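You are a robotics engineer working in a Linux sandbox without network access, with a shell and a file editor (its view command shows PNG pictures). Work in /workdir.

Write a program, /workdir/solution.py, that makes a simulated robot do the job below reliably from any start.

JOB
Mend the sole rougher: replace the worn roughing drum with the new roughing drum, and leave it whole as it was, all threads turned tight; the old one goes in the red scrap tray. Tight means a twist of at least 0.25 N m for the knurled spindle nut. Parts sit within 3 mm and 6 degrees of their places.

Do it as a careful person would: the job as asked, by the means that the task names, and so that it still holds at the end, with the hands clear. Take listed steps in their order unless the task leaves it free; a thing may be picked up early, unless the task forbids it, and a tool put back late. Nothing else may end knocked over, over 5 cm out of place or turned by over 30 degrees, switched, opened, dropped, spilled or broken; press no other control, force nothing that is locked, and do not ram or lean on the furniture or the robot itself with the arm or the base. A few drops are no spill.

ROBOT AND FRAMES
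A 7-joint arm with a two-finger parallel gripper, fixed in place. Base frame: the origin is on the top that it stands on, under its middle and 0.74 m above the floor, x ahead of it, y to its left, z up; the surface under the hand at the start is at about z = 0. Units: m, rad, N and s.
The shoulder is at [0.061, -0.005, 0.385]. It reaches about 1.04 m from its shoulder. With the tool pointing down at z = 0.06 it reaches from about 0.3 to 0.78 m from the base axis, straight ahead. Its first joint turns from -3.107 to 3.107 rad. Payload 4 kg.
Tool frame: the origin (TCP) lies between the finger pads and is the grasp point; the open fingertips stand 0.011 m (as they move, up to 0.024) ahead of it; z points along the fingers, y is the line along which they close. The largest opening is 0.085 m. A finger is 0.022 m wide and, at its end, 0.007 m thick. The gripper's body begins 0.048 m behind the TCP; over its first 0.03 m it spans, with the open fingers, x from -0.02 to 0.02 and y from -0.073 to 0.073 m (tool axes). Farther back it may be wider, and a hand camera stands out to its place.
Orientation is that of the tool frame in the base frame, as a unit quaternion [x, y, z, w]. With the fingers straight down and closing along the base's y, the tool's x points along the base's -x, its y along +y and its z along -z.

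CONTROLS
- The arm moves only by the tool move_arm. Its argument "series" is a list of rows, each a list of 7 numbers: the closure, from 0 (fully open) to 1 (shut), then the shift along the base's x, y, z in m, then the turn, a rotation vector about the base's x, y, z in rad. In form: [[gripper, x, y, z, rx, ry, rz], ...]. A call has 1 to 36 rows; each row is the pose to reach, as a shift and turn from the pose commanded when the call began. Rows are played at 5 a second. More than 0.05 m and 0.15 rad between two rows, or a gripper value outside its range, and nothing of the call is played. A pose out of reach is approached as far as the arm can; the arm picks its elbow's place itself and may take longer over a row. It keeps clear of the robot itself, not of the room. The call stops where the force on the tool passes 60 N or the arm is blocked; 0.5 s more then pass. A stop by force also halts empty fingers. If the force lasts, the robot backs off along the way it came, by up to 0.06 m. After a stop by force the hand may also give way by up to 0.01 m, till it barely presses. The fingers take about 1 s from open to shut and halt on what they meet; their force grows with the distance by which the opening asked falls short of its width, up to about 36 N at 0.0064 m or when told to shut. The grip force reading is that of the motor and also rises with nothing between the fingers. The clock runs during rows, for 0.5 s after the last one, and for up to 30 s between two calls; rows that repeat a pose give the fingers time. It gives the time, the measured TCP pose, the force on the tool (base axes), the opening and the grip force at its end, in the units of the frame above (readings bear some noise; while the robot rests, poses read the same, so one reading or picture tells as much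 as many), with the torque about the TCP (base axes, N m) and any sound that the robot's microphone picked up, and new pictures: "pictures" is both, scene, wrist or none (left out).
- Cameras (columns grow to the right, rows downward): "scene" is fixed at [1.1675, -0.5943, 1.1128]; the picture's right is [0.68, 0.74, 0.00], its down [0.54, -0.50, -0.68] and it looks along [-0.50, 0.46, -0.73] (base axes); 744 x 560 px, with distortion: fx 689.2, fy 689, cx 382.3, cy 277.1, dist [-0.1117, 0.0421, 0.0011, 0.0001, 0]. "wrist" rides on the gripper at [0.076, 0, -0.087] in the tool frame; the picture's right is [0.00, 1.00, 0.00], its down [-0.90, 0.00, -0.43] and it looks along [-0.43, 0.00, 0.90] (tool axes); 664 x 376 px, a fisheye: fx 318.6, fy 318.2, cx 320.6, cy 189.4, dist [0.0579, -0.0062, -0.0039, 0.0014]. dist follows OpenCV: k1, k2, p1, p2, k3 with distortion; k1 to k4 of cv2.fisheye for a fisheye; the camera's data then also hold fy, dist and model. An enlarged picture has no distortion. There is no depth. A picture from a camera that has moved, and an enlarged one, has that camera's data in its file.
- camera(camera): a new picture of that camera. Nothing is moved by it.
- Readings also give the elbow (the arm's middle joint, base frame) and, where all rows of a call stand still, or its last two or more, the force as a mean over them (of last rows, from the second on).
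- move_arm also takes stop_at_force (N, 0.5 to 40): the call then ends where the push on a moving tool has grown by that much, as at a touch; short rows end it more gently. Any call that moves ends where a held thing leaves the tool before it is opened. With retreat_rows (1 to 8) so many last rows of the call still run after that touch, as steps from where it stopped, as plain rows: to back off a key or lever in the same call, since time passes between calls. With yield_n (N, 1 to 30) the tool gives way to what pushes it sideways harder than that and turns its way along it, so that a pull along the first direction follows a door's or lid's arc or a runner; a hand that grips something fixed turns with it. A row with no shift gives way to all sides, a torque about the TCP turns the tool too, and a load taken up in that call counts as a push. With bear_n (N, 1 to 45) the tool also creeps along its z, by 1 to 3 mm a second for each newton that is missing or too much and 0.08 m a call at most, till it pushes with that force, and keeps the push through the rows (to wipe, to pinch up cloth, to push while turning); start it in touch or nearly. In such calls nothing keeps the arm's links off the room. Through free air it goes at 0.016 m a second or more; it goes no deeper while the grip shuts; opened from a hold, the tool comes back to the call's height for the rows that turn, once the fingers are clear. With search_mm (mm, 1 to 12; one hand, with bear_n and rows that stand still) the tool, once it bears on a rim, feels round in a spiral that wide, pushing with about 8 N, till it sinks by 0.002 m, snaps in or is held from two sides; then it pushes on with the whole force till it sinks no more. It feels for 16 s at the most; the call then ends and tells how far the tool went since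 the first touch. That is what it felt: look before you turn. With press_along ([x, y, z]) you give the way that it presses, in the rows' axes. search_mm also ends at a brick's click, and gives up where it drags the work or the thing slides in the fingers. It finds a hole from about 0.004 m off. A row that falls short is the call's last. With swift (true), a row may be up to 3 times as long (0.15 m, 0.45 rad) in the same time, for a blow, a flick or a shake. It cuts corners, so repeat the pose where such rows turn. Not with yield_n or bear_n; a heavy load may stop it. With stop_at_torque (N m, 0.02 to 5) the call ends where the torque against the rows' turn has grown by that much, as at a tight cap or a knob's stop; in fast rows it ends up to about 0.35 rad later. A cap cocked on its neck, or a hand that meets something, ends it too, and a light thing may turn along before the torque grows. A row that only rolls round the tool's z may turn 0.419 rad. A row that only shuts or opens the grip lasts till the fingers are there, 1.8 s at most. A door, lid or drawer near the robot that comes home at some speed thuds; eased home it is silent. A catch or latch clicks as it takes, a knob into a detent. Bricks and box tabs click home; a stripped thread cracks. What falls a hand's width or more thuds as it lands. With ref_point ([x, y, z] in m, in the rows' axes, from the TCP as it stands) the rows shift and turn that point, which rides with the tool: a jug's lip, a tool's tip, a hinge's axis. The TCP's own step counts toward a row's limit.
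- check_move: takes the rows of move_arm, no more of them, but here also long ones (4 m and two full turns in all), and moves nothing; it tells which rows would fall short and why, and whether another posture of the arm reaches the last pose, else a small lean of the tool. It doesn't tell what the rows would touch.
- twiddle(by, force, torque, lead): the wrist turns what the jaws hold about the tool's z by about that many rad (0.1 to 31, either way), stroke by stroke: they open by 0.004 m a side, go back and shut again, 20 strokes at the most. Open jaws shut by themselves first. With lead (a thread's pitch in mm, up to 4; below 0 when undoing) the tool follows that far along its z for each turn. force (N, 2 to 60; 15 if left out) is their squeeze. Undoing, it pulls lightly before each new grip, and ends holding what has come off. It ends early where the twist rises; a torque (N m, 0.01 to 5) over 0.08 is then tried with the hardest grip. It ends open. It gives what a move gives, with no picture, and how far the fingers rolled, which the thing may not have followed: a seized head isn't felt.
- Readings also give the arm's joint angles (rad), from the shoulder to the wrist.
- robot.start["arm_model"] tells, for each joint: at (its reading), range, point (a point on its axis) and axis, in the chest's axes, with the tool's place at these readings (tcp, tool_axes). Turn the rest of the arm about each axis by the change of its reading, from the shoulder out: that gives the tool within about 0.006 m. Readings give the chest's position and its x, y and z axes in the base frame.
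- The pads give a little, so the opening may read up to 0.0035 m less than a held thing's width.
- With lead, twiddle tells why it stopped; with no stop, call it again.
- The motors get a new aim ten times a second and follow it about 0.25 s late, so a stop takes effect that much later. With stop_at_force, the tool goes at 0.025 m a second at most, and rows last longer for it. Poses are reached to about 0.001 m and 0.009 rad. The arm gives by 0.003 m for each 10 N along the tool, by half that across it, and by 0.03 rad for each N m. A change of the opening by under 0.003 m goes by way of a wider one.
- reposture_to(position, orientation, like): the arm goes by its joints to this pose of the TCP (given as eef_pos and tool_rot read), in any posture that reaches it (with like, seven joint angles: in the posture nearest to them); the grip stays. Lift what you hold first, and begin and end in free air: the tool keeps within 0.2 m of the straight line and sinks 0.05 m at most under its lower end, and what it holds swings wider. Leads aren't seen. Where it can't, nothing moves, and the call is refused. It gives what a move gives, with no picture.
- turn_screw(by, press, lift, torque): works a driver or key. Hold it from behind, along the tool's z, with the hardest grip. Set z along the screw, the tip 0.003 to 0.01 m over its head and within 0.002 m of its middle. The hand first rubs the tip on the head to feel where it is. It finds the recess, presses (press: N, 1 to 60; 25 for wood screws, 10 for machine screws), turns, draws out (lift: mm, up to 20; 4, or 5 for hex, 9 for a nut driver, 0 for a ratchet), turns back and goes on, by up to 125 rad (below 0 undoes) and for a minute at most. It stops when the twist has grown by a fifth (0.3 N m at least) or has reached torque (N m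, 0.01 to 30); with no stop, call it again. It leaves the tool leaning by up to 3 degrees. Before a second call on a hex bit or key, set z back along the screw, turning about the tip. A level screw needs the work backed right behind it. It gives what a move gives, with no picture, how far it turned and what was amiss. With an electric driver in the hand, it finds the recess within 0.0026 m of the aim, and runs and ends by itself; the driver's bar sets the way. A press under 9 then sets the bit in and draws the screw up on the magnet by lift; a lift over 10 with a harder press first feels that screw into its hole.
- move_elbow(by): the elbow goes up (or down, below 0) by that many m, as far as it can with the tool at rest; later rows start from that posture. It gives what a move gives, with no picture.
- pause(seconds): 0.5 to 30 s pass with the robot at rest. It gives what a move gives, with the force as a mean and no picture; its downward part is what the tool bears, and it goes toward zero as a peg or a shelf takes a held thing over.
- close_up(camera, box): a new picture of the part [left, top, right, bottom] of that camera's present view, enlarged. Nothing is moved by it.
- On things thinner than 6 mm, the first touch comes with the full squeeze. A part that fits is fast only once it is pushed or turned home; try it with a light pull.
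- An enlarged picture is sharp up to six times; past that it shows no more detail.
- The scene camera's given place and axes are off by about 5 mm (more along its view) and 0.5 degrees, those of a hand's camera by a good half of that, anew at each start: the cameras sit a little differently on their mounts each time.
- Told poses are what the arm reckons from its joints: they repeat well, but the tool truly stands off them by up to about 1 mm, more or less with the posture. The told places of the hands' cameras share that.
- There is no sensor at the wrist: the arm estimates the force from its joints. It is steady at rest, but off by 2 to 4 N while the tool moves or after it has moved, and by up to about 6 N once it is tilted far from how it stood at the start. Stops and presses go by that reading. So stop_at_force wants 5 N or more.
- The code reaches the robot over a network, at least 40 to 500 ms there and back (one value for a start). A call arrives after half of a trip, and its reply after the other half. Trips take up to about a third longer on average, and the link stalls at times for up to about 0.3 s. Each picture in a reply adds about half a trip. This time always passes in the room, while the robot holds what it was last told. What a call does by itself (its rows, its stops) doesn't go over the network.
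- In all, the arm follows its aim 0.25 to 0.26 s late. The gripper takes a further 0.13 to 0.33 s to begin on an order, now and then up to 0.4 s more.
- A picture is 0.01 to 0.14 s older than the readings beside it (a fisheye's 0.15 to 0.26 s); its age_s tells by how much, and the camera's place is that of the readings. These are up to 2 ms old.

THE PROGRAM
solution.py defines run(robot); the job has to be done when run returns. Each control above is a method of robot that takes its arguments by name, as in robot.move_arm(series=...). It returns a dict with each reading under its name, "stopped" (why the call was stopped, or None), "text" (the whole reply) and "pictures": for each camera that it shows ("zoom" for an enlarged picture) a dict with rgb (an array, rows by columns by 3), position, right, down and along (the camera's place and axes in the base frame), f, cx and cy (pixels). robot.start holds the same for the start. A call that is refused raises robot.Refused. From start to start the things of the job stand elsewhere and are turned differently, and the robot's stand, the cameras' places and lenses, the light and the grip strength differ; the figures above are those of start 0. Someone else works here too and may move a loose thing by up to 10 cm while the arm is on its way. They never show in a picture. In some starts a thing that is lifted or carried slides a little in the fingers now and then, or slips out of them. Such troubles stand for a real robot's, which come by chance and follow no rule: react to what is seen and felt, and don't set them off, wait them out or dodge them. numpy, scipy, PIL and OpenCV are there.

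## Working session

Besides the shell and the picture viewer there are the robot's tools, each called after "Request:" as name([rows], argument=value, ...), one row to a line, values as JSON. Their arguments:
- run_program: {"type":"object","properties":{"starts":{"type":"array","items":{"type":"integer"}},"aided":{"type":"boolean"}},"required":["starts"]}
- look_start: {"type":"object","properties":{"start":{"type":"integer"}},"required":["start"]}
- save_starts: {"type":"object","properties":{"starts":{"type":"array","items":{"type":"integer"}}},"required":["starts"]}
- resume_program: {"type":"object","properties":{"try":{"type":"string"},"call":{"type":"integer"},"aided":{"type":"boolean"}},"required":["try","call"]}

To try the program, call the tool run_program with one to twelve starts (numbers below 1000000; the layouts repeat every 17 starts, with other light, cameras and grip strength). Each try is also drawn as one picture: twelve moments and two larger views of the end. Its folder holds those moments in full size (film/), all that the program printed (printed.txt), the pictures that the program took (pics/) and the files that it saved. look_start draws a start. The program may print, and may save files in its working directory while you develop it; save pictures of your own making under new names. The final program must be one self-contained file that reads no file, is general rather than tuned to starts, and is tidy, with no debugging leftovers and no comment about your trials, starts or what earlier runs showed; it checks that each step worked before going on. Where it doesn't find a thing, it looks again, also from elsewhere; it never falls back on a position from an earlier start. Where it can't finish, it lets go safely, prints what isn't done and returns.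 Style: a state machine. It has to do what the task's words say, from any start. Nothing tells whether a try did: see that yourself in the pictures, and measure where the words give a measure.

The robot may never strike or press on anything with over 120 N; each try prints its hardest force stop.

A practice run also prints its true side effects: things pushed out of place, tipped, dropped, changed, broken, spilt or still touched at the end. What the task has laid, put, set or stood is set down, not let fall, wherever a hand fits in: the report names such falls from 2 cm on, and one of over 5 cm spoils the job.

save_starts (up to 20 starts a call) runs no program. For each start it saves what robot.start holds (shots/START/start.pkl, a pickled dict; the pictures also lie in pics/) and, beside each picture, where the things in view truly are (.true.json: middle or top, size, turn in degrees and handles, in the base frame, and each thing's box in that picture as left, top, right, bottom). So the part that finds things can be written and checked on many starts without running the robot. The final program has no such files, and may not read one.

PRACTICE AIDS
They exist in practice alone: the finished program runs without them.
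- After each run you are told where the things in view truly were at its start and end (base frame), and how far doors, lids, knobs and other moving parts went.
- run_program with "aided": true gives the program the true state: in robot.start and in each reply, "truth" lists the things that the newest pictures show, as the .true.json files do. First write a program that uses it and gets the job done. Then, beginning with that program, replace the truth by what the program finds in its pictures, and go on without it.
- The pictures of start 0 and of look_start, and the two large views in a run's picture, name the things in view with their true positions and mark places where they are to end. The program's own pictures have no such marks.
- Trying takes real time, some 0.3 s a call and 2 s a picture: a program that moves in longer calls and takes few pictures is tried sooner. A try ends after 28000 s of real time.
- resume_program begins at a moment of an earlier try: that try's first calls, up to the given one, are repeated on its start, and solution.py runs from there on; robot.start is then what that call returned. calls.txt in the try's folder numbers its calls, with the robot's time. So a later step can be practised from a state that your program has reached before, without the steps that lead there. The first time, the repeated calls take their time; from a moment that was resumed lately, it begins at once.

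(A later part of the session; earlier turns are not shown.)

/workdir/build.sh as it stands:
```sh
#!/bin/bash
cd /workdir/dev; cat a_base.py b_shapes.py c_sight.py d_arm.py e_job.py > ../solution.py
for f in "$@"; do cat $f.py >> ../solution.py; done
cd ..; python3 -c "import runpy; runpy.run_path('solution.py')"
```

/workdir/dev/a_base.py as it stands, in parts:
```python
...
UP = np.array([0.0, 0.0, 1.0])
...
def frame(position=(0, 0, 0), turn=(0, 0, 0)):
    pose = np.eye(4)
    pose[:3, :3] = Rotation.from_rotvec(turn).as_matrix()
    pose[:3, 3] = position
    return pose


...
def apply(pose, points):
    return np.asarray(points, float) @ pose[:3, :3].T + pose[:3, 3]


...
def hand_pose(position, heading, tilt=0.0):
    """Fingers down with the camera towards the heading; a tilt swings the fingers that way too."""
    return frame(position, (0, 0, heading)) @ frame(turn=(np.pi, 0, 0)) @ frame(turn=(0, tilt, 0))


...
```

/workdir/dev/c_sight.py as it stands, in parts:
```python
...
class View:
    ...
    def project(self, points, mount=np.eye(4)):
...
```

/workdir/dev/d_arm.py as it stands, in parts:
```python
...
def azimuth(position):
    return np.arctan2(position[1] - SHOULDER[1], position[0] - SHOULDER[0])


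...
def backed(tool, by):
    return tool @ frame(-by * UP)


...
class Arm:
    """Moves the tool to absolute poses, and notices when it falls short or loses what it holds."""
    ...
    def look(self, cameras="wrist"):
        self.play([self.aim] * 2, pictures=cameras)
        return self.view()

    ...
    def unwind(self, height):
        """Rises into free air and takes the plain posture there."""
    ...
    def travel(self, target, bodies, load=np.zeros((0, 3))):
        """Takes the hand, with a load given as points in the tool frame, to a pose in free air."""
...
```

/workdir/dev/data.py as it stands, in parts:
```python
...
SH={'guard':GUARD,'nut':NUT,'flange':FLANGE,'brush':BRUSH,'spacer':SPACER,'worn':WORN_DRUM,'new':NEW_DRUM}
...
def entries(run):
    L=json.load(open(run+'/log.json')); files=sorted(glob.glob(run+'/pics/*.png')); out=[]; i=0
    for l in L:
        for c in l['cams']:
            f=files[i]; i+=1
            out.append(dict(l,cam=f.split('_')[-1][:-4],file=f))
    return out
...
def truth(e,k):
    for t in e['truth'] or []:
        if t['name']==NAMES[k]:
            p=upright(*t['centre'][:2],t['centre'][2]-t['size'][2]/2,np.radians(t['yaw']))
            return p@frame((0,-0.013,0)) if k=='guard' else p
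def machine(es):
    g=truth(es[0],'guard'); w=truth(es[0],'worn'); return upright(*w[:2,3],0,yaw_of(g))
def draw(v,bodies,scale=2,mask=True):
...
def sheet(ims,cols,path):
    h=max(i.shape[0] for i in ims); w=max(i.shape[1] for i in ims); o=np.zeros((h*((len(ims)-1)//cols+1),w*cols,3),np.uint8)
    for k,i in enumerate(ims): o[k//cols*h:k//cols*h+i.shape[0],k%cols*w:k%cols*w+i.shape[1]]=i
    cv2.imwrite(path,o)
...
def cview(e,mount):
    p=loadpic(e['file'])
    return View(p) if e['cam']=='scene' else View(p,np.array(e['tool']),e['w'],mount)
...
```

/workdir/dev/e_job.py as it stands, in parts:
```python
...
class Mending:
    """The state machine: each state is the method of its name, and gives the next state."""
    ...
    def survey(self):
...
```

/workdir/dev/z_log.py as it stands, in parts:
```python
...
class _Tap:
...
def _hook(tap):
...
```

```bash
cd /workdir; cat dev/data.py; ls runs/013_start0; ls runs/013_start0/pics | head -20; ls runs/013_start0/pics | wc -l
```

```text
import json,glob,os,pickle,time
src=''.join(open(f'/workdir/dev/{n}.py').read() for n in ('a_base','b_shapes','c_sight','d_arm','e_job'))
exec(compile(src,'core','exec'))
np.set_printoptions(precision=2,suppress=True,linewidth=200)
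NAMES={'guard':'spindle guard','nut':'knurled spindle nut','flange':'clamp flange','brush':'brass brush','spacer':'spindle spacer','worn':'worn roughing drum','new':'new roughing drum'}
SH={'guard':GUARD,'nut':NUT,'flange':FLANGE,'brush':BRUSH,'spacer':SPACER,'worn':WORN_DRUM,'new':NEW_DRUM}
def loadpic(path):
    d=json.load(open(path.replace('.png','.json'))); d['rgb']=cv2.imread(path)[:,:,::-1].copy()
    if 'model' not in d or d['model'] is None: d['model']='radial'; d['dist']=[0]*5; d['fy']=d['f']
    return d
def entries(run):
    L=json.load(open(run+'/log.json')); files=sorted(glob.glob(run+'/pics/*.png')); out=[]; i=0
    for l in L:
        for c in l['cams']:
            f=files[i]; i+=1
            out.append(dict(l,cam=f.split('_')[-1][:-4],file=f))
    return out
def view(e):
    p=loadpic(e['file'])
    return View(p) if e['cam']=='scene' else View(p,np.array(e['tool']),e['w'])
def truth(e,k):
    for t in e['truth'] or []:
        if t['name']==NAMES[k]:
            p=upright(*t['centre'][:2],t['centre'][2]-t['size'][2]/2,np.radians(t['yaw']))
            return p@frame((0,-0.013,0)) if k=='guard' else p
def machine(es):
    g=truth(es[0],'guard'); w=truth(es[0],'worn'); return upright(*w[:2,3],0,yaw_of(g))
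def draw(v,bodies,scale=2,mask=True):
    im=cv2.resize(np.ascontiguousarray(v.lens['rgb'][:,:,::-1]),None,fx=scale,fy=scale,interpolation=cv2.INTER_CUBIC)
    if mask:
        for c in cv2.findContours((v.open<.5).astype(np.uint8),cv2.RETR_LIST,cv2.CHAIN_APPROX_NONE)[0]: cv2.polylines(im,[c*scale],True,(255,255,0),1)
    for s,p in bodies:
        P=apply(p,s.edges_facing(apply(inverse(p),v.pose[:3,3]))[:,0]); P=P[~hidden_by(bodies,v.pose[:3,3],P)]
        for u in v.project(P):
            if np.abs(u).max()<5000: cv2.circle(im,tuple(np.round(((u+.5)*scale-.5)*8).astype(int)),8,(255,0,255),-1,cv2.LINE_AA,3)
    return im
def sheet(ims,cols,path):
    h=max(i.shape[0] for i in ims); w=max(i.shape[1] for i in ims); o=np.zeros((h*((len(ims)-1)//cols+1),w*cols,3),np.uint8)
    for k,i in enumerate(ims): o[k//cols*h:k//cols*h+i.shape[0],k%cols*w:k%cols*w+i.shape[1]]=i
    cv2.imwrite(path,o)
RUNS=[r for r in sorted(glob.glob('/workdir/runs/009_*')+glob.glob('/workdir/runs/010_*'))]
def ortho(v,pose,z,hx,hy,res,grid=.01):
    a=np.arange(-hx,hx,res); b=np.arange(hy,-hy,-res); A,B=np.meshgrid(a,b)
    im=cv2.remap(np.ascontiguousarray(v.lens['rgb'][:,:,::-1]),v.project(apply(pose,np.stack([A,B,A*0+z],-1))).astype(np.float32),None,cv2.INTER_CUBIC)
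    for x in np.arange(-int(hx/grid),int(hx/grid)+1)*grid:
        for y in np.arange(-int(hy/grid),int(hy/grid)+1)*grid:
            cv2.circle(im,(int(round((x+hx)/res)),int(round((hy-y)/res))),2 if abs(x/.05-round(x/.05))<1e-6 and abs(y/.05-round(y/.05))<1e-6 else 1,(255,0,255),-1)
    return im
def shot(k):
    st=pickle.load(open(f'/workdir/shots/{k}/start.pkl','rb'))
    tr=[]
    for c in ('scene','wrist'):
        d=json.load(open(f'/workdir/shots/{k}/pics/000_{c}.true.json')); tr+=d if isinstance(d,list) else d['things']
    tool=frame(st['eef_pos'],Rotation.from_quat(st['tool_rot']).as_rotvec())
    return dict(truth=tr),View(st['pictures']['scene']),View(st['pictures']['wrist'],tool,st['opening'])
def other(e,name):
    for t in e['truth'] or []:
        if name in t['name']: return upright(*t.get('top',t.get('centre'))[:2],0,np.radians(t['yaw']))
def calibrate(es):
    m=machine(es); sv=[view(e) for e in es if e['tag']=='survey']
    s=fit(MACHINE,m,sv,[.003,.003,.0003,0,0,.05],[],[.003]*3+[.006]*3,(10,8,6,4,3,2,2)); return s
def cview(e,mount):
    p=loadpic(e['file'])
    return View(p) if e['cam']=='scene' else View(p,np.array(e['tool']),e['w'],mount)
def coord(f,p,steps):
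    p=list(p)
    for st in steps:
        for k in range(len(p)):
            xs=np.array([-2,-1,0,1,2])*st; ys=[]
            for x in xs: q=list(p); q[k]+=x; ys.append(f(q))
            a,b,c=np.polyfit(xs,ys,2); p[k]+=float(np.clip(-b/2/a,-2*st,2*st)) if a<0 else xs[np.argmax(ys)]
    return p
def sup(v,s,p,o=()):
    pts,n,f,m=v.match(s,p,o,2,np.eye(4)); miss=((v.project(apply(p,pts))-f)*n).sum(1); return np.minimum(2.5*m,1)*np.exp(-miss**2)
calls.txt
film
film.png
log.json
pics
printed.txt
solution.py
trace.txt
000_scene.json
000_scene.png
000_wrist.json
000_wrist.png
006_wrist.json
006_wrist.png
009_wrist.json
009_wrist.png
011_wrist.json
011_wrist.png
014_wrist.json
014_wrist.png
021_wrist.json
021_wrist.png
024_scene.json
024_scene.png
024_wrist.json
024_wrist.png
028_wrist.json
028_wrist.png
714
```

```bash
cd /workdir; cat dev/aided1.py | sed -n 1,210p
```

```text
import json
np.set_printoptions(precision=4,suppress=True,linewidth=200)
class Halt(Exception): pass
class Lost(Exception): pass
SH=np.array([0.06,0,0.385]);L1,L2,L3=0.4208,0.3144,0.3095
def joints(tool):
    w=tool[:3,3]-L3*tool[:3,2]-SH; j1=np.arctan2(w[1],w[0])
    j4=np.arccos(np.clip((w@w-L1**2-L2**2)/(2*L1*L2),-1,1))
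    j2=np.arctan2(np.hypot(w[0],w[1]),w[2])-np.arctan2(L2*np.sin(j4),L1+L2*np.cos(j4))
    m=(frame(turn=(0,0,j1))@frame(turn=(0,j2+j4,0)))[:3,:3].T@tool[:3,:3]@np.diag([-1,-1,1])
    j6=np.arccos(np.clip(m[2,2],-1,1)); j5=-np.arctan2(m[1,2],m[0,2]); j7=-np.arctan2(m[2,1],-m[2,0])
    return np.array([j1,j2,0,j4,j5,j6,j7])
def azim(p): return np.arctan2(p[1]-SH[1],p[0]-SH[0])
def roll(t): return wrap(heading_of(t)-azim(t[:3,3]))
def slack(t):
    q=joints(t); return min(q[3]-0.3,2.45-q[3],1.95-abs(q[5]),2.5-abs(roll(t)))
def hand_spheres(w):
    t=fingertip(w); s=[]
    for g in (-1,1):
        for x in (-.007,.007):
            for z in (.004,.014,.024,.034): s.append((x,g*(w/2+.004),t-z,.0045))
        s+=[(0,g*(w/2+.008),t-.025,.009),(0,g*(w/2+.013),t-.045,.014),(0,g*(w/4+.032),-.045,.015),(0,g*.053,-.068,.021),(0,g*.025,-.068,.021),(.055,g*.03,-.155,.025),(-.046,g*.008,-.105,.018),(-.046,g*.008,-.125,.018)]
    s+=[(0,0,-.068,.02),(.083,0,-.107,.025)]+[(0,0,z,.045) for z in (-.12,-.16,-.2,-.25,-.3)]
    return np.array(s)
def box_d(P,pose,half):
    q=np.abs(apply(inverse(pose),P))-half
    return np.linalg.norm(np.maximum(q,0),axis=-1)+np.minimum(q.max(-1),0)
def cyl_d(P,pose,r,h):
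    l=apply(inverse(pose),P); q=np.stack([np.hypot(l[...,0],l[...,1])-r,np.abs(l[...,2]-h/2)-h/2],-1)
    return np.linalg.norm(np.maximum(q,0),axis=-1)+np.minimum(q.max(-1),0)
PARTS={'guard':dict(n='spindle guard',seat=.034,h=.146,r=.05,w=.014,tip=.130),'nut':dict(n='knurled spindle nut',seat=.128,h=.018,r=.019,w=.037,tip=.004),
'flange':dict(n='clamp flange',seat=.116,h=.012,r=.021,w=.041,tip=.002),'brush':dict(n='brass brush',seat=.092,h=.024,r=.036,w=.035,tip=.0145),
'spacer':dict(n='spindle spacer',seat=.078,h=.014,r=.015,w=.029,tip=.002),'worn':dict(n='worn roughing drum',seat=.042,h=.036,r=.0265,w=.053,tip=.005),'new':dict(n='new roughing drum',seat=.042,h=.036,r=.0265,w=.053,tip=.005)}
class Job:
    def __init__(s,robot):
        s.r=robot; s.last=robot.start; s.g=0; s.aim=s.tool(); s.at={}; s.tray=None; s.leaf=None; s.log=[]; s.note(robot.start,'start')
    def tool(s):
        return frame(s.last['eef_pos'],Rotation.from_quat(s.last['tool_rot']).as_rotvec())
    def note(s,r,tag):
        if r.get('pictures'):
            s.log.append(dict(tag=tag,t=r['time_s'] if 'time_s' in r else None,tool=s.tool().tolist(),w=s.last['opening'],cams=list(r['pictures']),truth=r.get('truth')))
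            json.dump(s.log,open('log.json','w'))
    def took(s,r,tag):
        s.last=r; s.note(r,tag)
        extra=[l[:130] for l in r['text'].split('\n') if not l.startswith('joints allow') and l.split(':')[0] not in ('mean force','time_s','eef_pos','tool_rot','contact_force','moment','opening','grasp_force','joint angles','elbow','chest position','chest axes')]
        print(f"{tag}: t={r['time_s']} pos={r['eef_pos']} F={r['contact_force']} w={r['opening']} q={r['joint angles']}",extra or '')
        if 'out of reach' in r['text']: s.aim=s.tool(); raise Halt('reach')
    def play(s,poses,tag='go',**kw):
        for i in range(0,len(poses),20):
            ch=poses[i:i+20]; k=dict(kw)
            if i+20<len(poses): k.pop('pictures',None)
            r=s.r.move_arm(series=[[float(v) for v in (s.g,*(p[:3,3]-s.aim[:3,3]),*turn_between(s.aim,p))] for p in ch],**k)
            s.took(r,tag); s.aim=ch[-1]
            if r['stopped']:
                s.aim=s.tool()
                if 'force' not in r['stopped']: raise Lost(r['stopped'])
                return True
        return False
    def line(s,t,step=0.03,**kw):
        n=max(1,int(np.ceil(max(np.linalg.norm(t[:3,3]-s.aim[:3,3])/step,np.linalg.norm(turn_between(s.aim,t))/0.13))))
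        return s.play([blend(s.aim,t,k/n) for k in range(1,n+1)],**kw)
    def path(s,a,b,z):
        j7=s.last['joint angles'][6]+s.last['joint angles'][4]; dh=roll(b)-(j7+wrap(roll(a)-j7))+wrap(azim(b[:3,3])-azim(a[:3,3]))
        b0=b@np.eye(4); b0[:3,:3]=frame(turn=(0,0,-dh))[:3,:3]@b[:3,:3]
        ra,rb=[np.linalg.norm(p[:2,3]-SH[:2]) for p in (a,b)]; aa=azim(a[:3,3]); da=wrap(azim(b[:3,3])-aa)
        n=int(np.ceil(max(1,np.hypot(rb-ra,da*max(ra,rb))/0.04,(abs(dh)+np.linalg.norm(turn_between(a,b0)))/0.13)))
        out=[]
        for k in range(n+1):
            u=k/n; p=frame(turn=(0,0,dh*u))@blend(a,b0,u); r=ra+(rb-ra)*u
            p[:3,3]=SH[0]+r*np.cos(aa+da*u),SH[1]+r*np.sin(aa+da*u),z; out.append(p)
        def col(p,q):
            n=int(np.ceil(abs(p[2,3]-q[2,3])/0.035)); return [blend(p,q,k/n) for k in range(1,n+1)]
        return col(a,out[0])+out[1:]+col(out[-1],b)
    def travel(s,t,z,**kw):
        if s.g<1 and max(s.aim[2,2],t[2,2])>-.95:
            s.play(s.path(s.aim,hand_pose((*s.aim[:2,3],z),heading_of(s.aim)),z))
            s.play(s.path(s.aim,hand_pose((*t[:2,3],z),heading_of(t)),z))
        return s.play(s.path(s.aim,t,z),**kw)
    def grip(s,w,**kw):
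        s.g=float(np.clip(1-w/0.085,0,1)); s.play([s.aim]*3,tag='grip',**kw)
    def zoom(s,tag,box=(230,165,420,345)):
        s.note(s.r.close_up(camera='wrist',box=list(box)),tag)
    def truth(s,k):
        for t in s.last.get('truth',[]):
            if t['name']==PARTS[k]['n']:
                print('   T',k,t['centre'],t['yaw'],t['tilt'],t['foot_top_z'])
                p=upright(*t['centre'][:2],t['centre'][2]-PARTS[k]['h']/2,np.radians(t['yaw']))
                if t['tilt']>10: raise Halt(k+' tilted')
                return p@frame((0,-0.013,0)) if k=='guard' else p
    def fixed(s):
        for t in s.last['truth']:
            if t['name']=='leaflet': s.leaf=upright(*t['centre'][:2],0,np.radians(t['yaw']))
            if 'tray' in t['name']:
                n=upright(*t.get('top',t.get('centre'))[:2],0,np.radians(t['yaw']))
                if s.tray is not None and np.linalg.norm(n[:3,3]-s.tray[:3,3])>0.004: print('   EVENT tray moved',n[:3,3]-s.tray[:3,3])
                s.tray=n
    def dist(s,P,skip=None):
        d=[box_d(P,s.m,(.102,.07,.004)),box_d(P,s.m,(.082,.066,.034)),box_d(P,s.m,(.066,.004,.05)),box_d(P,frame((0.02,0,0)),(.11,.18,.12))]
        if skip is None or np.linalg.norm(s.at[skip][:2,3]-s.m[:2,3])>.01: d.append(cyl_d(P,s.m,.006,.14))
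        d.append(box_d(P,s.leaf@frame((0,-.029,.133),(-.47,0,0))@frame((0,.05,0)),(.21,.05,.15)))
        for k in range(4): d.append(box_d(P,s.tray@upright(0,0,0,k*np.pi/2)@frame((.062,0,0)),(.003,.065,.04)))
        for k,p in s.at.items():
            if k==skip: continue
            if k=='guard': d+=[box_d(P,p@frame((0,.012,0)),(.05,.038,.146)),box_d(P,p,(.076,.012,.006))]
            else: d.append(cyl_d(P,p,PARTS[k]['r'],PARTS[k]['h']))
        return np.min(d,0)
    def clear(s,tools,w,skip):
        sp=hand_spheres(w); return (s.dist(np.array([apply(t,sp[:,:3]) for t in tools]),skip)-sp[:,3]).min()
    def best(s,k,tools,w,near=None):
        def score(t):
            col=[raised(t,z) for z in (0,.02,.04,.07,.1,.14)]
            sl=min(slack(t),slack(raised(t,0.17)))
            if near is not None: sl=min(sl,min(slack(p) for p in s.path(near,raised(t,.1),.21)))
            return min(s.clear(col,w,k),.015)*100+min(sl,.1)*20-.15*abs(roll(t))
        t=max(tools,key=score); print('   best',k,'roll',roll(t),'slack',slack(t),'clear',s.clear([t],w,k)); return t
    def hold(s,k,tilt=None):
        P=PARTS[k]; t=(np.radians(35) if k in('worn','new') else 0); f=fingertip(P['w'])
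        h=hand_pose((0,0,0),0,t); h[:3,3]=(-(f-.012)*np.sin(t),0,P['tip']+f*np.cos(t)+.011*np.sin(t))
        return shifted(h,(0,.011,0)) if k=='guard' else h
    def yaws(s,k): return (0,np.pi) if k=='guard' else np.arange(24)*np.pi/12
    def grasp_for(s,k):
        h=s.hold(k); c=frame((0,.011*(k=='guard'),0))
        return s.best(k,[s.at[k]@c@upright(0,0,0,y)@inverse(c)@h for y in s.yaws(k)],min(.085,PARTS[k]['w']+.018))
    def pick(s,k,onm):
        P=PARTS[k]; s.g=1-min(.085,P['w']+.018)/.085; z=.24 if k=='guard' else .21
        for _ in range(3):
            t=s.grasp_for(k); s.travel(raised(t,.06 if onm else .12),z,pictures='wrist',tag='look '+k); s.fixed()
            if not onm: s.line(raised(t,.04),pictures='wrist',tag='look2 '+k)
            n=s.truth(k)
            if n is None or onm or np.linalg.norm(n[:3,3]-s.at[k][:3,3])<.003: break
            print('   EVENT moved',k,n[:3,3]-s.at[k][:3,3]); s.at[k]=n
        if k=='nut' and onm:
            s.zoom('nut',(240,130,400,290))
            for h in (-1.57,1.57): s.travel(hand_pose((*t[:2,3],.19),azim(t[:3,3])+h),.19,pictures='wrist',tag='nut'); s.zoom('nut',(240,150,400,310))
            s.travel(raised(t,.02),.19)
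        s.line(raised(t,.02)); s.line(t,step=.005,stop_at_force=10)
        if k=='nut' and onm:
            for _ in range(4):
                s.took(s.r.twiddle(by=-25,force=30,lead=-1.75),'twiddle'); s.aim=s.tool()
                if s.last['stopped']: break
            s.g=1; s.inhand=inverse(hand_pose((0,0,s.hold(k)[2,3]),0)); t=s.aim
            t=hand_pose((*s.m[:2,3],t[2,3]+.02),heading_of(t)); s.line(t)
        else:
            s.grip(0); s.inhand=inverse(s.aim)@s.at[k]
        if abs(s.last['opening']-P['w'])>.004: raise Halt('grip')
        bottom=(s.aim@s.inhand)[2,3]
        s.line(raised(s.aim,(.16-bottom) if onm else .05),step=.015,pictures='wrist',tag='held '+k); s.held(k); del s.at[k]
    def held(s,k):
        n=s.truth(k)
        if n is not None:
            d=inverse(s.tool())@n
            e=d[:3,3]-s.inhand[:3,3]
            if np.linalg.norm(e)>.002: print('   EVENT slid',k,e); s.inhand[:3,3]=d[:3,3]
    def spot(s,k):
        R=.085 if k=='guard' else PARTS[k]['r']+.03
        X,Y=np.meshgrid(np.arange(-.45,.45,.01),np.arange(-.235+R*.6+.015,.12,.01)); L=np.stack([X.ravel(),Y.ravel(),X.ravel()*0+.003],-1); W=apply(s.m,L)
        r=np.linalg.norm(W[:,:2]-SH[:2],axis=1); d=s.dist(W); d=np.minimum(d,box_d(W,s.tray,(.065,.065,.04)))
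        if 'guard' in s.at: d=np.minimum(d,box_d(W,s.at['guard'],(.08,.08,.2)))
        dm=np.hypot(L[:,0],L[:,1])
        sc=np.minimum(d-R,.015)*10-(np.abs(dm-.3)*.3 if k=='guard' else dm*.3)-10*np.maximum(0,np.maximum(.36-r,r-.64))
        return W[np.argmax(sc),:2]
    def put(s,k,place,onm):
        P=PARTS[k]; w=min(.085,P['w']+.014); s.at[k]=place
        yaws=[0] if k=='guard' else s.yaws(k)
        t=s.best(k,[place@upright(0,0,0,y)@inverse(s.inhand) for y in yaws],w,near=s.aim); place=t@s.inhand
        z=t[2,3]-place[2,3]+.165
        over=.165-place[2,3] if onm else .05
        s.travel(raised(t,over),z,pictures='wrist',tag='over '+k); s.held(k); s.fixed()
        if onm: s.zoom('inhand '+k,(200,20,440,260) if k=='guard' else (230,165,420,345))
        if k=='worn': place[:2,3]=s.tray[:2,3]
        t=place@inverse(s.inhand); s.line(raised(t,over-.015))
        if not onm: s.line(raised(t,.008))
        for _ in range(3):
            s.line(raised(t,-.005),step=.005,stop_at_force=8,tag='down')
            if s.aim[2,3]<t[2,3]+(.012 if k=='nut' and onm else .002): break
        print('   short',s.aim[2,3]-t[2,3])
        if k=='nut' and onm:
            for _ in range(4):
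                s.took(s.r.twiddle(by=25,force=30,lead=1.75,torque=.4),'twiddle'); s.aim=s.tool()
                if s.last['stopped']: break
        s.grip(w); s.line(raised(s.aim,.06),pictures='wrist',tag='left '+k); n=s.truth(k); s.at[k]=place if n is None else n
    def run(s):
        for k in ('new','worn'): s.at[k]=s.truth(k)
        s.m=raised(s.at['worn'],-.042); s.fixed()
        for k in ('guard','nut','flange','brush','spacer'): s.at[k]=raised(s.m,PARTS[k]['seat'])
        az=azim(s.m[:3,3]); t=hand_pose((*s.m[:2,3],.38),az)
        s.line(raised(s.aim,.42-s.aim[2,3]))
        s.took(s.r.reposture_to(position=list(t[:3,3]),orientation=list(Rotation.from_matrix(t[:3,:3]).as_quat()),like=list(joints(t))),'rep'); s.aim=t
        for h,z in ((0,.38),(1.57,.38),(1.57,.26),(-1.57,.26),(-1.57,.38)):
            s.travel(hand_pose((*s.m[:2,3],z),az+h),z,pictures='wrist',tag='survey'); s.fixed()
        if s.leaf is None: s.leaf=s.m@frame((0,.25,0))
        if SURVEY_ONLY: return
        for k in ('guard','nut','flange','brush','spacer','worn'):
            s.pick(k,True)
            s.put(k,raised(s.tray,.004) if k=='worn' else upright(*s.spot(k),0,yaw_of(s.m)),False)
        for k in ('new','spacer','brush','flange','nut','guard'):
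            s.pick(k,False); s.put(k,raised(s.m,PARTS[k]['seat']),True)
        s.line(raised(s.aim,.08))
def run(robot):
    j=Job(robot)
    try: j.run()
    except (Halt,Lost) as e:
        print('EVENT HALT',repr(e))
        j.took(robot.pause(seconds=2),'pause')
        j.play([j.aim],pictures='both',tag='halt')
        try: j.line(raised(j.aim,max(.01,.3-j.aim[2,3])),pictures='both',tag='halt')
        except (Halt,Lost): pass
        for t in j.last['truth']: print('   END',t['name'],t.get('centre'),t.get('tilt'))
    print(('.'*99+'\n')*12)
SURVEY_ONLY=False
```

```bash
cd /workdir; cat > /tmp/a.py <<'E'
exec(open('/workdir/dev/data.py').read())
es=entries('runs/013_start0')
for i,e in enumerate(es[:60]): print(i,e['tag'],e['cam'],e['call'],e['file'][-14:],np.round(np.array(e['tool'])[:3,3],3))
print(json.dumps(es[5]['truth'])[:1500])
print(open(es[2]['file'].replace('.png','.json')).read())
E
python3 /tmp/a.py
```

```text
0 start scene 0 /000_scene.png [ 0.43 -0.17  0.4 ]
1 start wrist 0 /000_wrist.png [ 0.43 -0.17  0.4 ]
2 survey guard wrist 5 /006_wrist.png [0.46 0.01 0.38]
3 survey guard wrist 7 /009_wrist.png [0.46 0.01 0.26]
4 survey guard wrist 9 /011_wrist.png [0.46 0.01 0.26]
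5 survey guard wrist 11 /014_wrist.png [0.46 0.01 0.26]
6 survey guard wrist 16 /021_wrist.png [0.46 0.01 0.38]
7 survey guard scene 18 /024_scene.png [0.46 0.01 0.38]
8 survey guard wrist 18 /024_wrist.png [0.46 0.01 0.38]
9 approach guard wrist 21 /028_wrist.png [0.47 0.01 0.31]
10 carry guard wrist 27 /036_wrist.png [ 0.4  -0.15  0.21]
11 release guard wrist 34 /044_wrist.png [ 0.4  -0.15  0.22]
12 approach spindle nut wrist 37 /048_wrist.png [ 0.47 -0.01  0.28]
13 approach spindle nut wrist 41 /052_wrist.png [ 0.47 -0.01  0.27]
14 approach spindle nut wrist 45 /057_wrist.png [ 0.47 -0.01  0.28]
15 approach spindle nut wrist 49 /062_wrist.png [ 0.47 -0.01  0.28]
16 approach spindle nut wrist 51 /064_wrist.png [ 0.47 -0.01  0.2 ]
17 approach spindle nut wrist 55 /069_wrist.png [ 0.47 -0.01  0.27]
18 approach spindle nut wrist 57 /071_wrist.png [ 0.47 -0.    0.19]
19 hunt spindle nut wrist 62 /078_wrist.png [ 0.47 -0.01  0.38]
20 hunt spindle nut scene 65 /082_scene.png [ 0.47 -0.01  0.38]
21 hunt spindle nut wrist 65 /082_wrist.png [ 0.47 -0.01  0.38]
22 hunt spindle nut wrist 67 /085_wrist.png [ 0.47 -0.01  0.25]
23 hunt spindle nut wrist 69 /087_wrist.png [ 0.47 -0.01  0.25]
24 hunt spindle nut wrist 71 /090_wrist.png [ 0.47 -0.01  0.25]
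25 approach spindle nut wrist 74 /094_wrist.png [0.48 0.01 0.28]
26 approach spindle nut wrist 76 /096_wrist.png [0.47 0.   0.19]
27 carry spindle nut wrist 88 /111_wrist.png [ 0.56 -0.17  0.08]
28 release spindle nut wrist 95 /119_wrist.png [ 0.56 -0.18  0.1 ]
29 approach clamp flange wrist 98 /122_wrist.png [ 0.47 -0.01  0.26]
30 carry clamp flange wrist 104 /128_wrist.png [0.47 0.12 0.08]
31 release clamp flange wrist 111 /136_wrist.png [0.47 0.13 0.09]
32 approach brass brush wrist 114 /139_wrist.png [ 0.47 -0.    0.25]
33 carry brass brush wrist 120 /145_wrist.png [0.55 0.13 0.09]
34 release brass brush wrist 127 /153_wrist.png [0.55 0.12 0.11]
35 approach spacer wrist 130 /156_wrist.png [ 0.47 -0.    0.22]
36 carry spacer wrist 136 /162_wrist.png [ 0.63 -0.2   0.08]
37 release spacer wrist 143 /170_wrist.png [ 0.64 -0.21  0.1 ]
38 approach worn drum wrist 146 /173_wrist.png [0.49 0.07 0.17]
39 carry worn drum wrist 156 /184_wrist.png [0.72 0.06 0.17]
40 carry worn drum wrist 158 /186_wrist.png [0.72 0.06 0.1 ]
41 release worn drum wrist 165 /193_wrist.png [0.7  0.09 0.1 ]
42 approach new drum wrist 168 /196_wrist.png [ 0.63 -0.04  0.13]
43 approach new drum wrist 170 /198_wrist.png [ 0.63 -0.09  0.06]
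44 carry new drum wrist 176 /204_wrist.png [0.47 0.   0.2 ]
45 lower new drum wrist 180 /209_wrist.png [0.47 0.   0.15]
46 carry new drum wrist 184 /213_wrist.png [ 0.47 -0.01  0.2 ]
47 lower new drum wrist 188 /217_wrist.png [ 0.47 -0.01  0.17]
48 hunt new drum wrist 198 /228_wrist.png [ 0.47 -0.01  0.38]
49 hunt new drum scene 201 /231_scene.png [ 0.47 -0.    0.38]
50 hunt new drum wrist 201 /231_wrist.png [ 0.47 -0.    0.38]
51 hunt new drum wrist 203 /233_wrist.png [0.69 0.11 0.15]
52 hunt new drum wrist 205 /235_wrist.png [0.69 0.11 0.15]
53 hunt new drum wrist 207 /237_wrist.png [0.69 0.11 0.15]
54 hunt new drum wrist 209 /239_wrist.png [0.57 0.31 0.38]
55 hunt new drum scene 212 /242_scene.png [0.57 0.31 0.38]
56 hunt new drum wrist 212 /242_wrist.png [0.57 0.31 0.38]
57 hunt new drum wrist 214 /244_wrist.png [0.7  0.04 0.15]
58 hunt new drum wrist 216 /246_wrist.png [0.7  0.04 0.15]
59 hunt new drum wrist 218 /248_wrist.png [0.7  0.04 0.15]
[{"name": "new roughing drum", "centre": [0.633, -0.118, 0.018], "size": [0.053, 0.05, 0.036], "yaw": -74.0, "tilt": 0, "foot_top_z": [0.0, 0.036]}, {"name": "brass brush", "centre": [0.47, -0.005, 0.104], "size": [0.072, 0.068, 0.024], "yaw": 0.0, "tilt": 0, "foot_top_z": [0.092, 0.116]}, {"name": "clamp flange", "centre": [0.47, -0.005, 0.122], "size": [0.042, 0.04, 0.012], "yaw": 0.0, "tilt": 0, "foot_top_z": [0.116, 0.128]}, {"name": "spindle guard", "centre": [0.47, 0.008, 0.107], "size": [0.153, 0.079, 0.146], "yaw": 0.0, "tilt": 0, "foot_top_z": [0.034, 0.18]}, {"name": "knurled spindle nut", "centre": [0.47, -0.005, 0.137], "size": [0.038, 0.036, 0.018], "yaw": 0.0, "tilt": 0, "foot_top_z": [0.128, 0.146]}, {"name": "worn roughing drum", "centre": [0.47, -0.005, 0.06], "size": [0.053, 0.05, 0.036], "yaw": 0.0, "tilt":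 0, "foot_top_z": [0.042, 0.078]}, {"name": "red scrap tray", "top": [0.721, 0.052, 0.004], "size": [0.118, 0.118], "yaw": 14.0}, {"name": "leaflet", "centre": [0.485, 0.279, 0.133], "size": [0.42, 0.193, 0.265], "yaw": 3.0, "tilt": 0, "foot_top_z": [0.0, 0.265]}, {"name": "red scrap tray", "centre": [0.721, 0.052, 0.02], "size": [0.13, 0.13, 0.04], "yaw": 14.0, "tilt": 0, "foot_top_z": [0.0, 0.04]}]
{"position": [0.4665, -0.066, 0.4657], "right": [-0.9995, -0.0294, 0.0027], "down": [-0.0254, 0.9028, 0.4295], "along": [-0.0151, 0.4292, -0.9031], "f": 318.6, "cx": 320.6, "cy": 189.4, "fy": 318.2, "dist": [0.0579, -0.0062, -0.0039, 0.0014], "model": "fisheye", "age_s": 0.216}
```

```bash
cd /workdir; cat > /tmp/a.py <<'E'
exec(open('/workdir/dev/data.py').read())
es=entries('runs/013_start0')
mount=frame((.0028,.0025,.004),np.radians((.35,.24,.1)))
def crop(e,k,scale=5,half=55,draw_it=True,mount=mount):
    v=cview(e,mount); p=truth(e,k); im=draw(v,[(SH[k],p)] if draw_it else [],scale,False)
    c=(v.project(apply(p,SH[k].middle))*scale).astype(int); h=half*scale
    im=cv2.copyMakeBorder(im,h,h,h,h,cv2.BORDER_CONSTANT)
    return im[c[1]:c[1]+2*h,c[0]:c[0]+2*h]
ims=[]
for i,k in ((16,'nut'),(27,'nut'),(28,'nut')):
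    ims+=[crop(es[i],k,6,55,False),crop(es[i],k,6,55)]
sheet([ims[k] for k in (0,2,4,1,3,5)],3,'/tmp/o.png')
E
python3 /tmp/a.py
```

```text
(no output)
```

View /tmp/o.png

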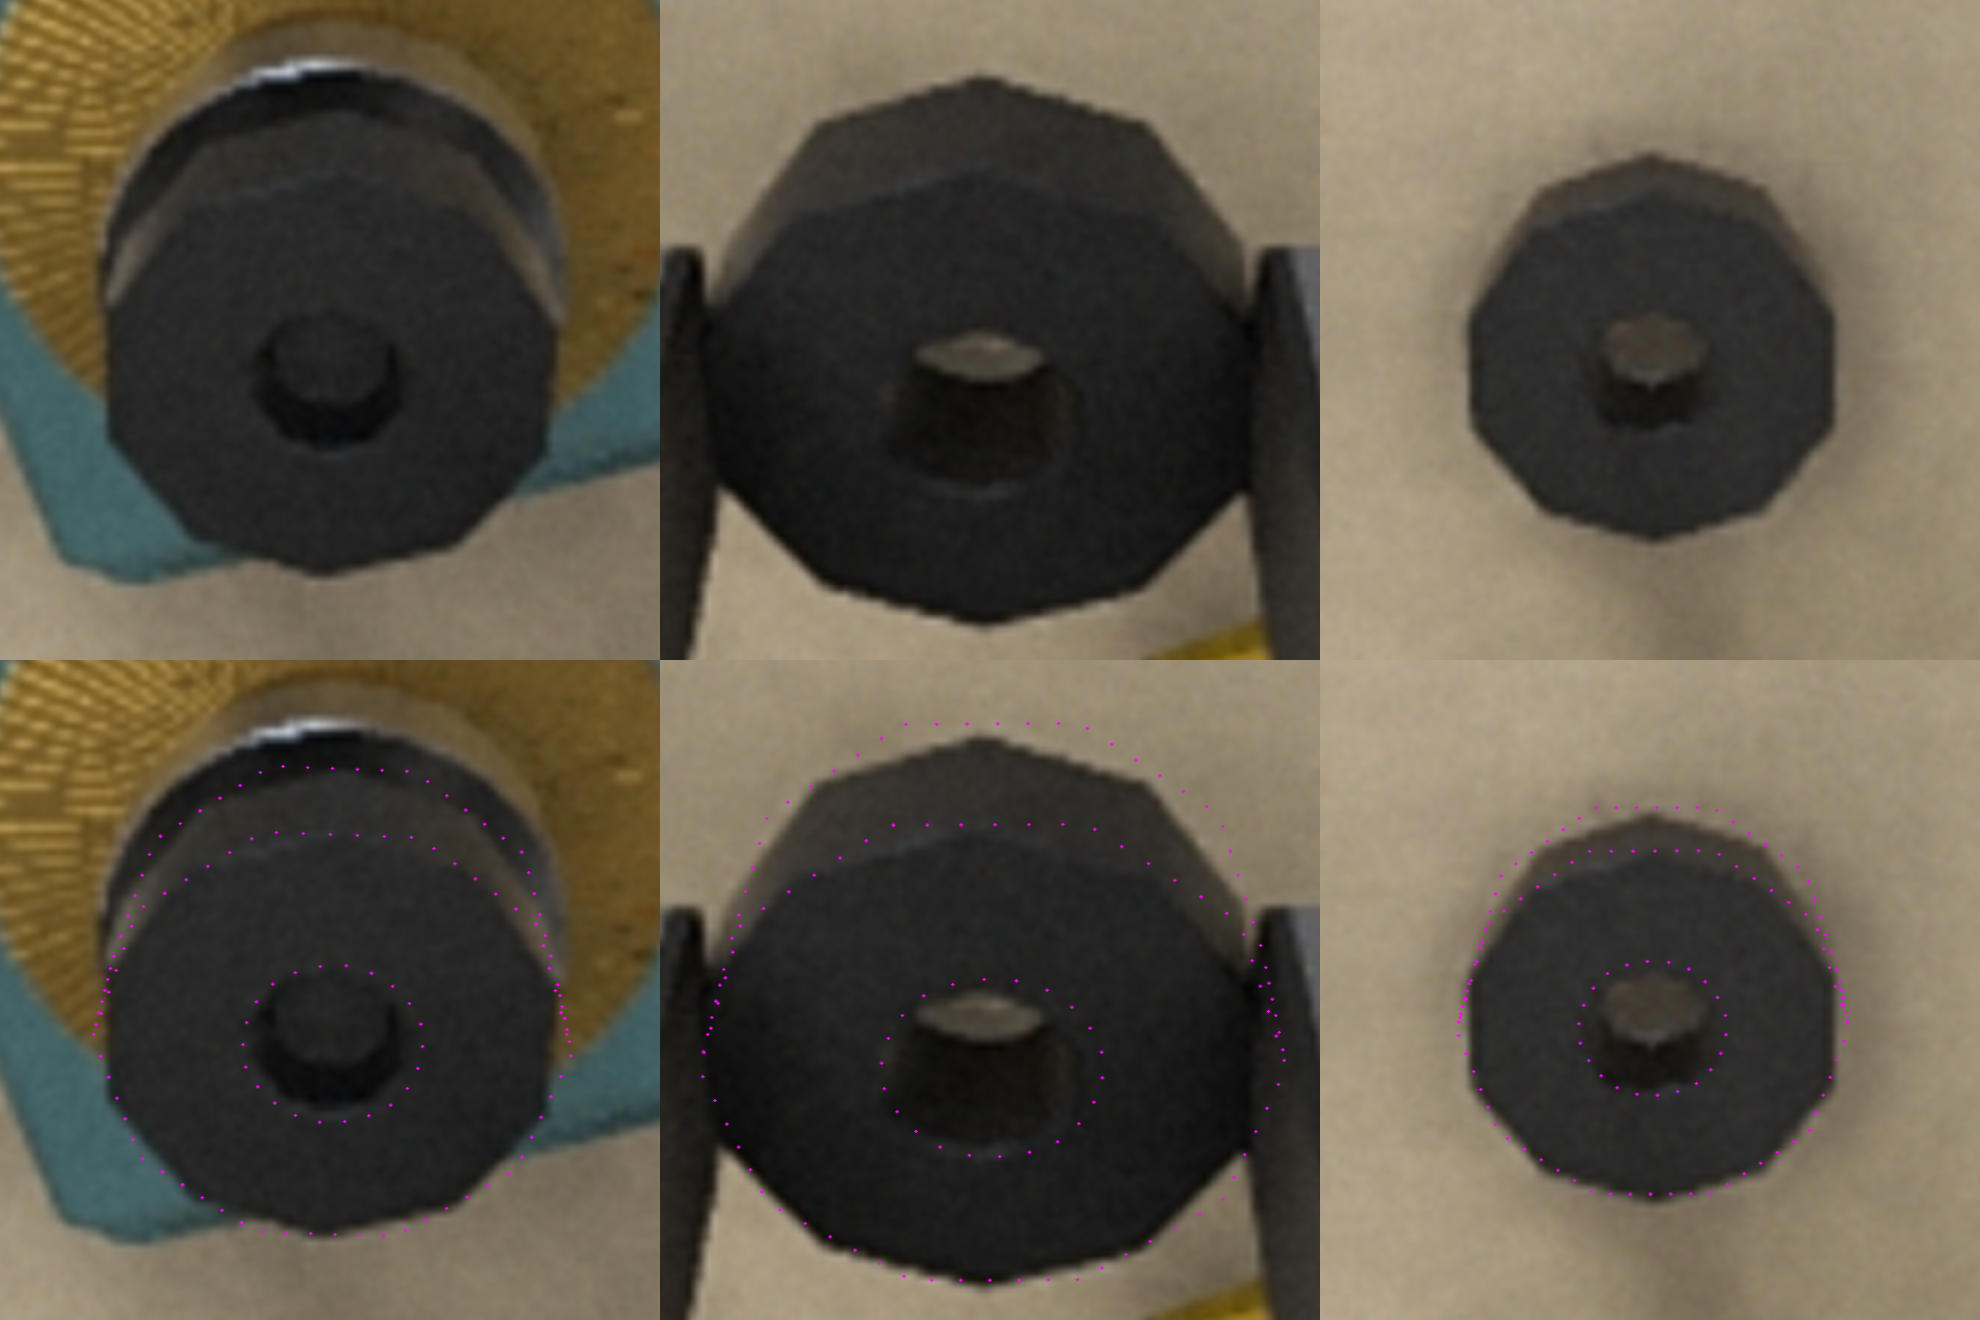

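```bash
cd /workdir; cat > /tmp/a.py <<'E'
exec(open('/workdir/dev/data.py').read())
es=entries('runs/013_start0')
mount=frame((.0028,.0025,.004),np.radians((.35,.24,.1)))
def crop(e,k,scale=5,half=55,draw_it=True,mount=mount):
    v=cview(e,mount); p=truth(e,k); im=draw(v,[(SH[k],p)] if draw_it else [],scale,False)
    c=(v.project(apply(p,SH[k].middle))*scale).astype(int); h=half*scale
    im=cv2.copyMakeBorder(im,h,h,h,h,cv2.BORDER_CONSTANT)
    return im[c[1]:c[1]+2*h,c[0]:c[0]+2*h]
ims=[]
for i,k in ((30,'flange'),(31,'flange'),(33,'brush'),(34,'brush'),(36,'spacer'),(37,'spacer'),(38,'worn'),(43,'new'),(44,'new')):
    ims+=[crop(es[i],k,4,80)]
sheet(ims,3,'/tmp/o.png')
E
python3 /tmp/a.py
```

```text
(no output)
```

View /tmp/o.png

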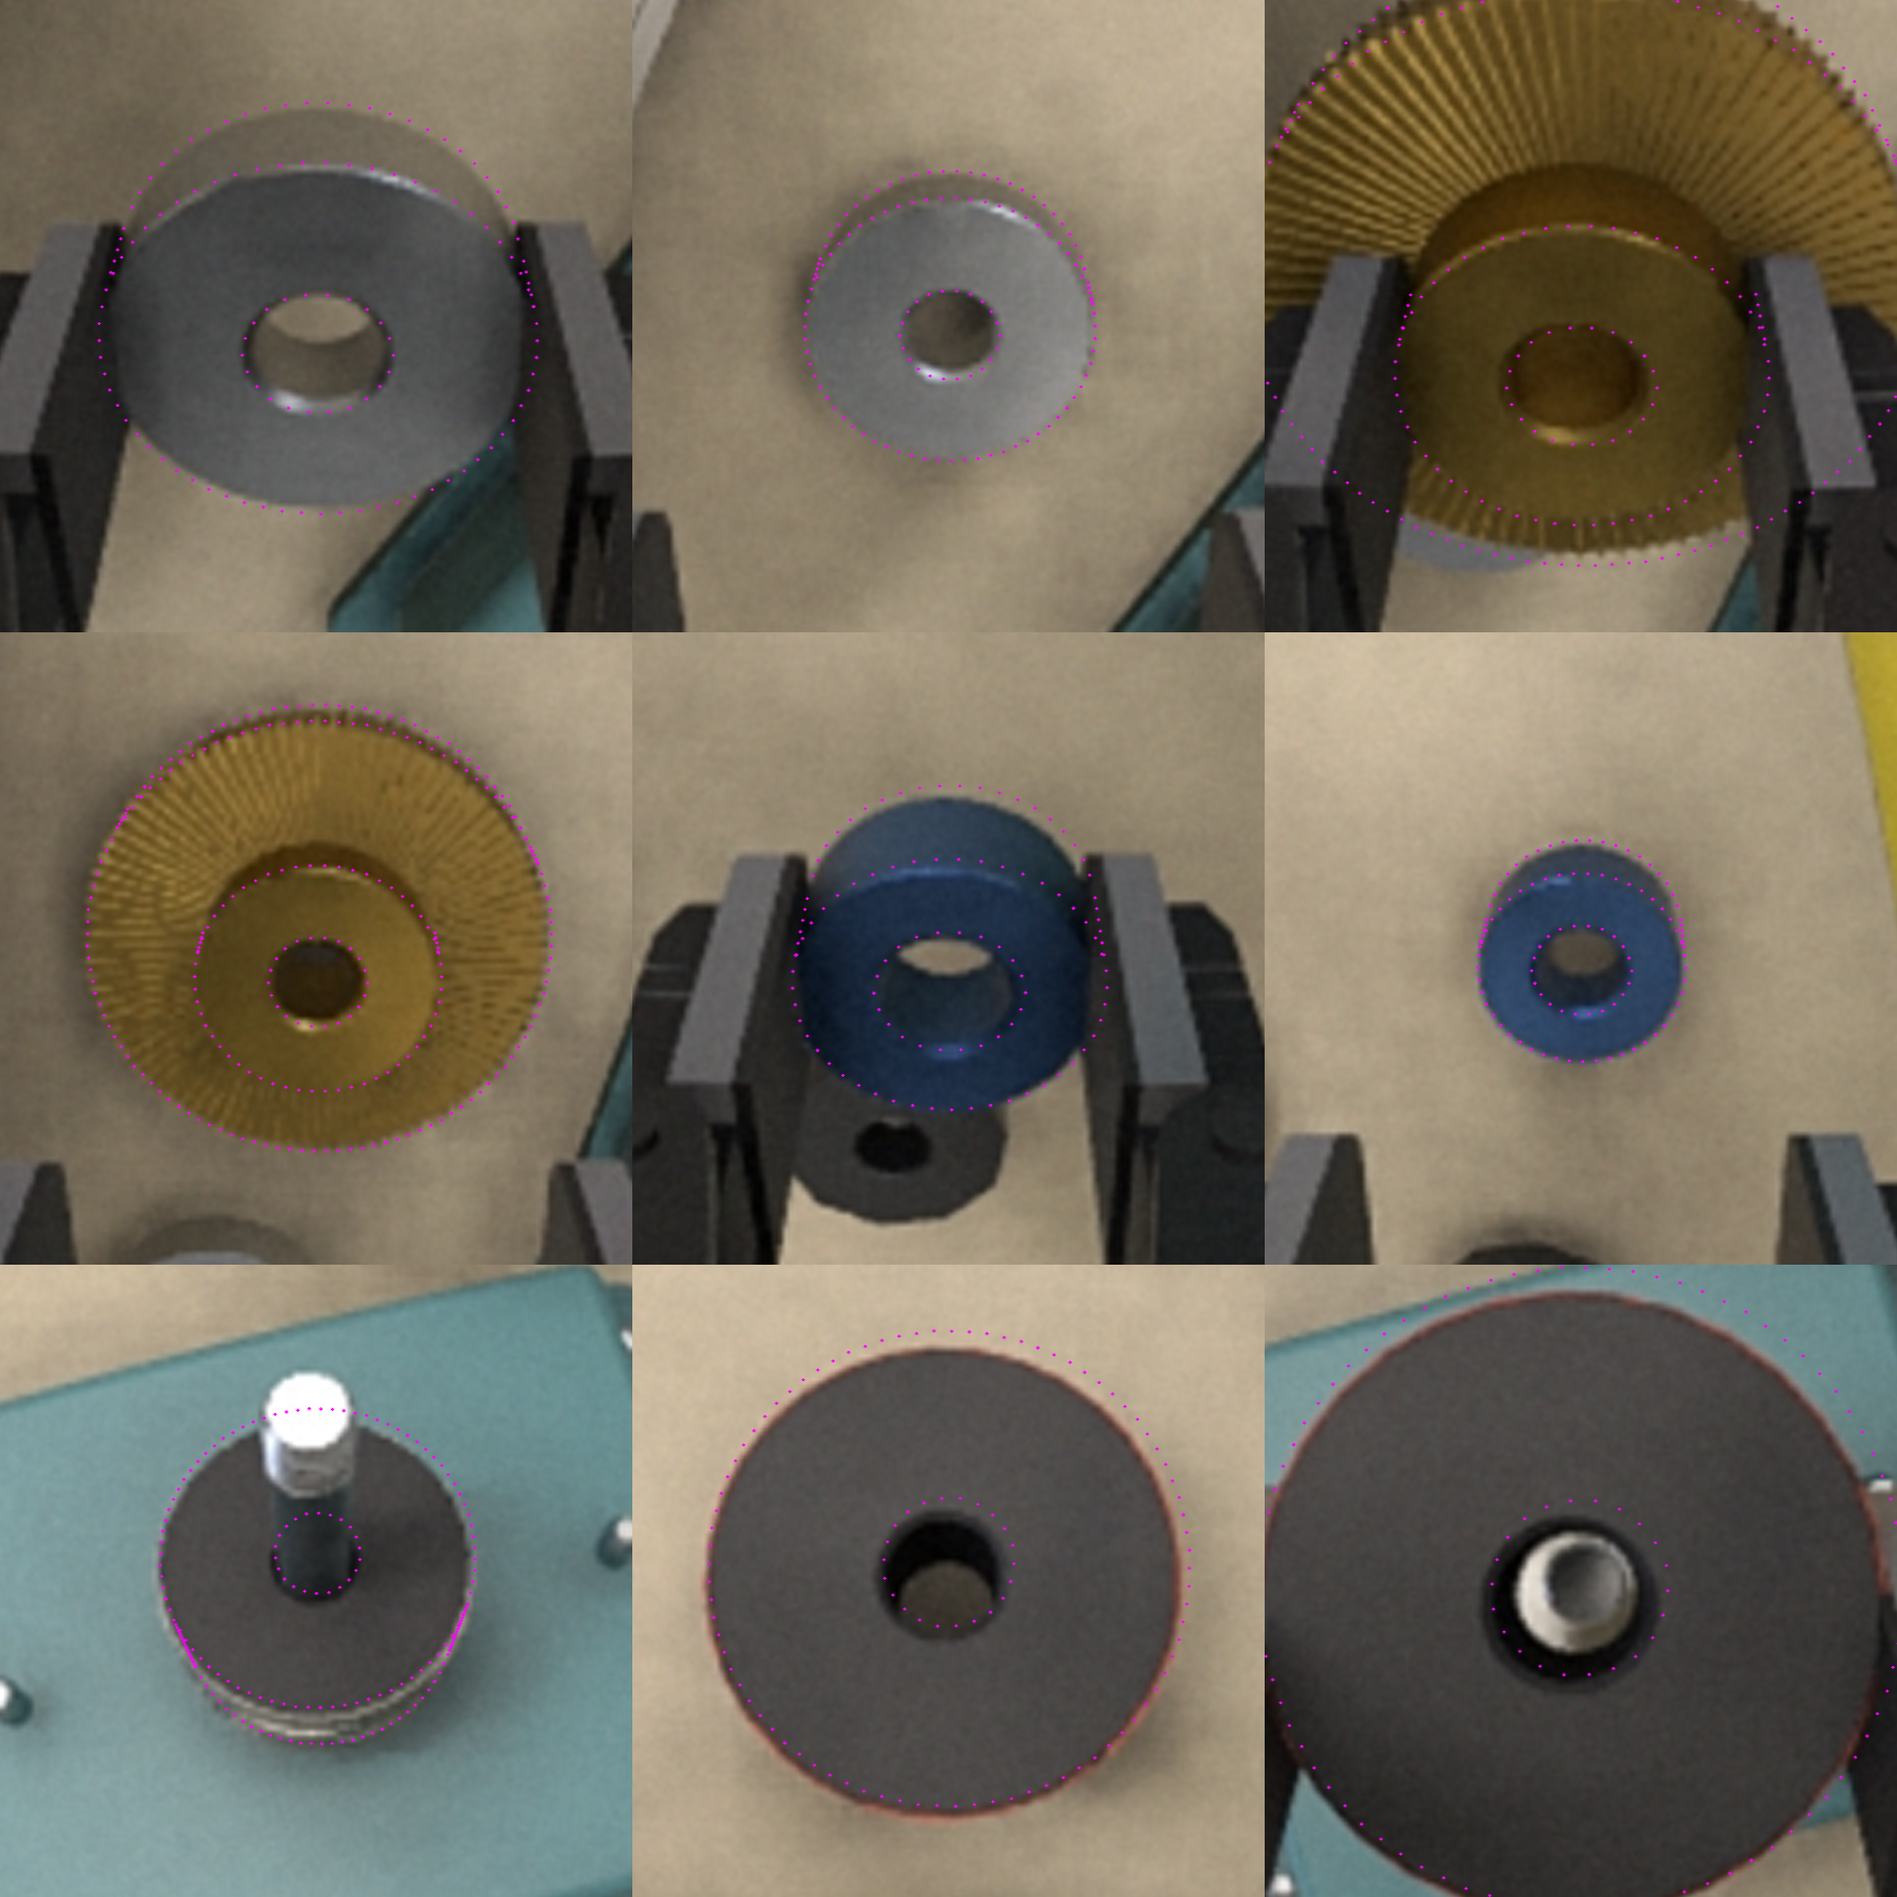

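```bash
cd /workdir; cat > dev/z_cal.py <<'E'

def run(robot):
    tap=_Tap(robot); _hook(tap); m=Mending(tap); Arm.contorted=lambda a: abs(a.reading["joint angles"][2])>1.2
    m.arm.unwind(.38); m.survey()
    c=m.machine[:3,3]; az=azimuth(c); r=np.array([np.cos(az),np.sin(az),0]); s=np.cross(UP,r)
    tap.tag='rich'
    def go(t):
        try: m.travel(t); m.arm.look()
        except Setback as e: print('skip',e)
    for d in (.1*s,.1*r,-.1*s,-.06*r): go(hand_pose(c+d+.3*UP,az))
    for roll,tilt in ((0,-.5),(1.5,-.4),(1.5,.4),(-1.5,.4),(-1.5,-.4)): go(backed(hand_pose(c+.13*UP,az+roll,tilt),.16))
    for roll in (-1.57,0,1.57): go(hand_pose(c+.235*UP,az+roll))
    x=tap.move_elbow(by=.3); print(x['text'][:900])
E
./build.sh z_log z_cal
```

```text
(no output)
```

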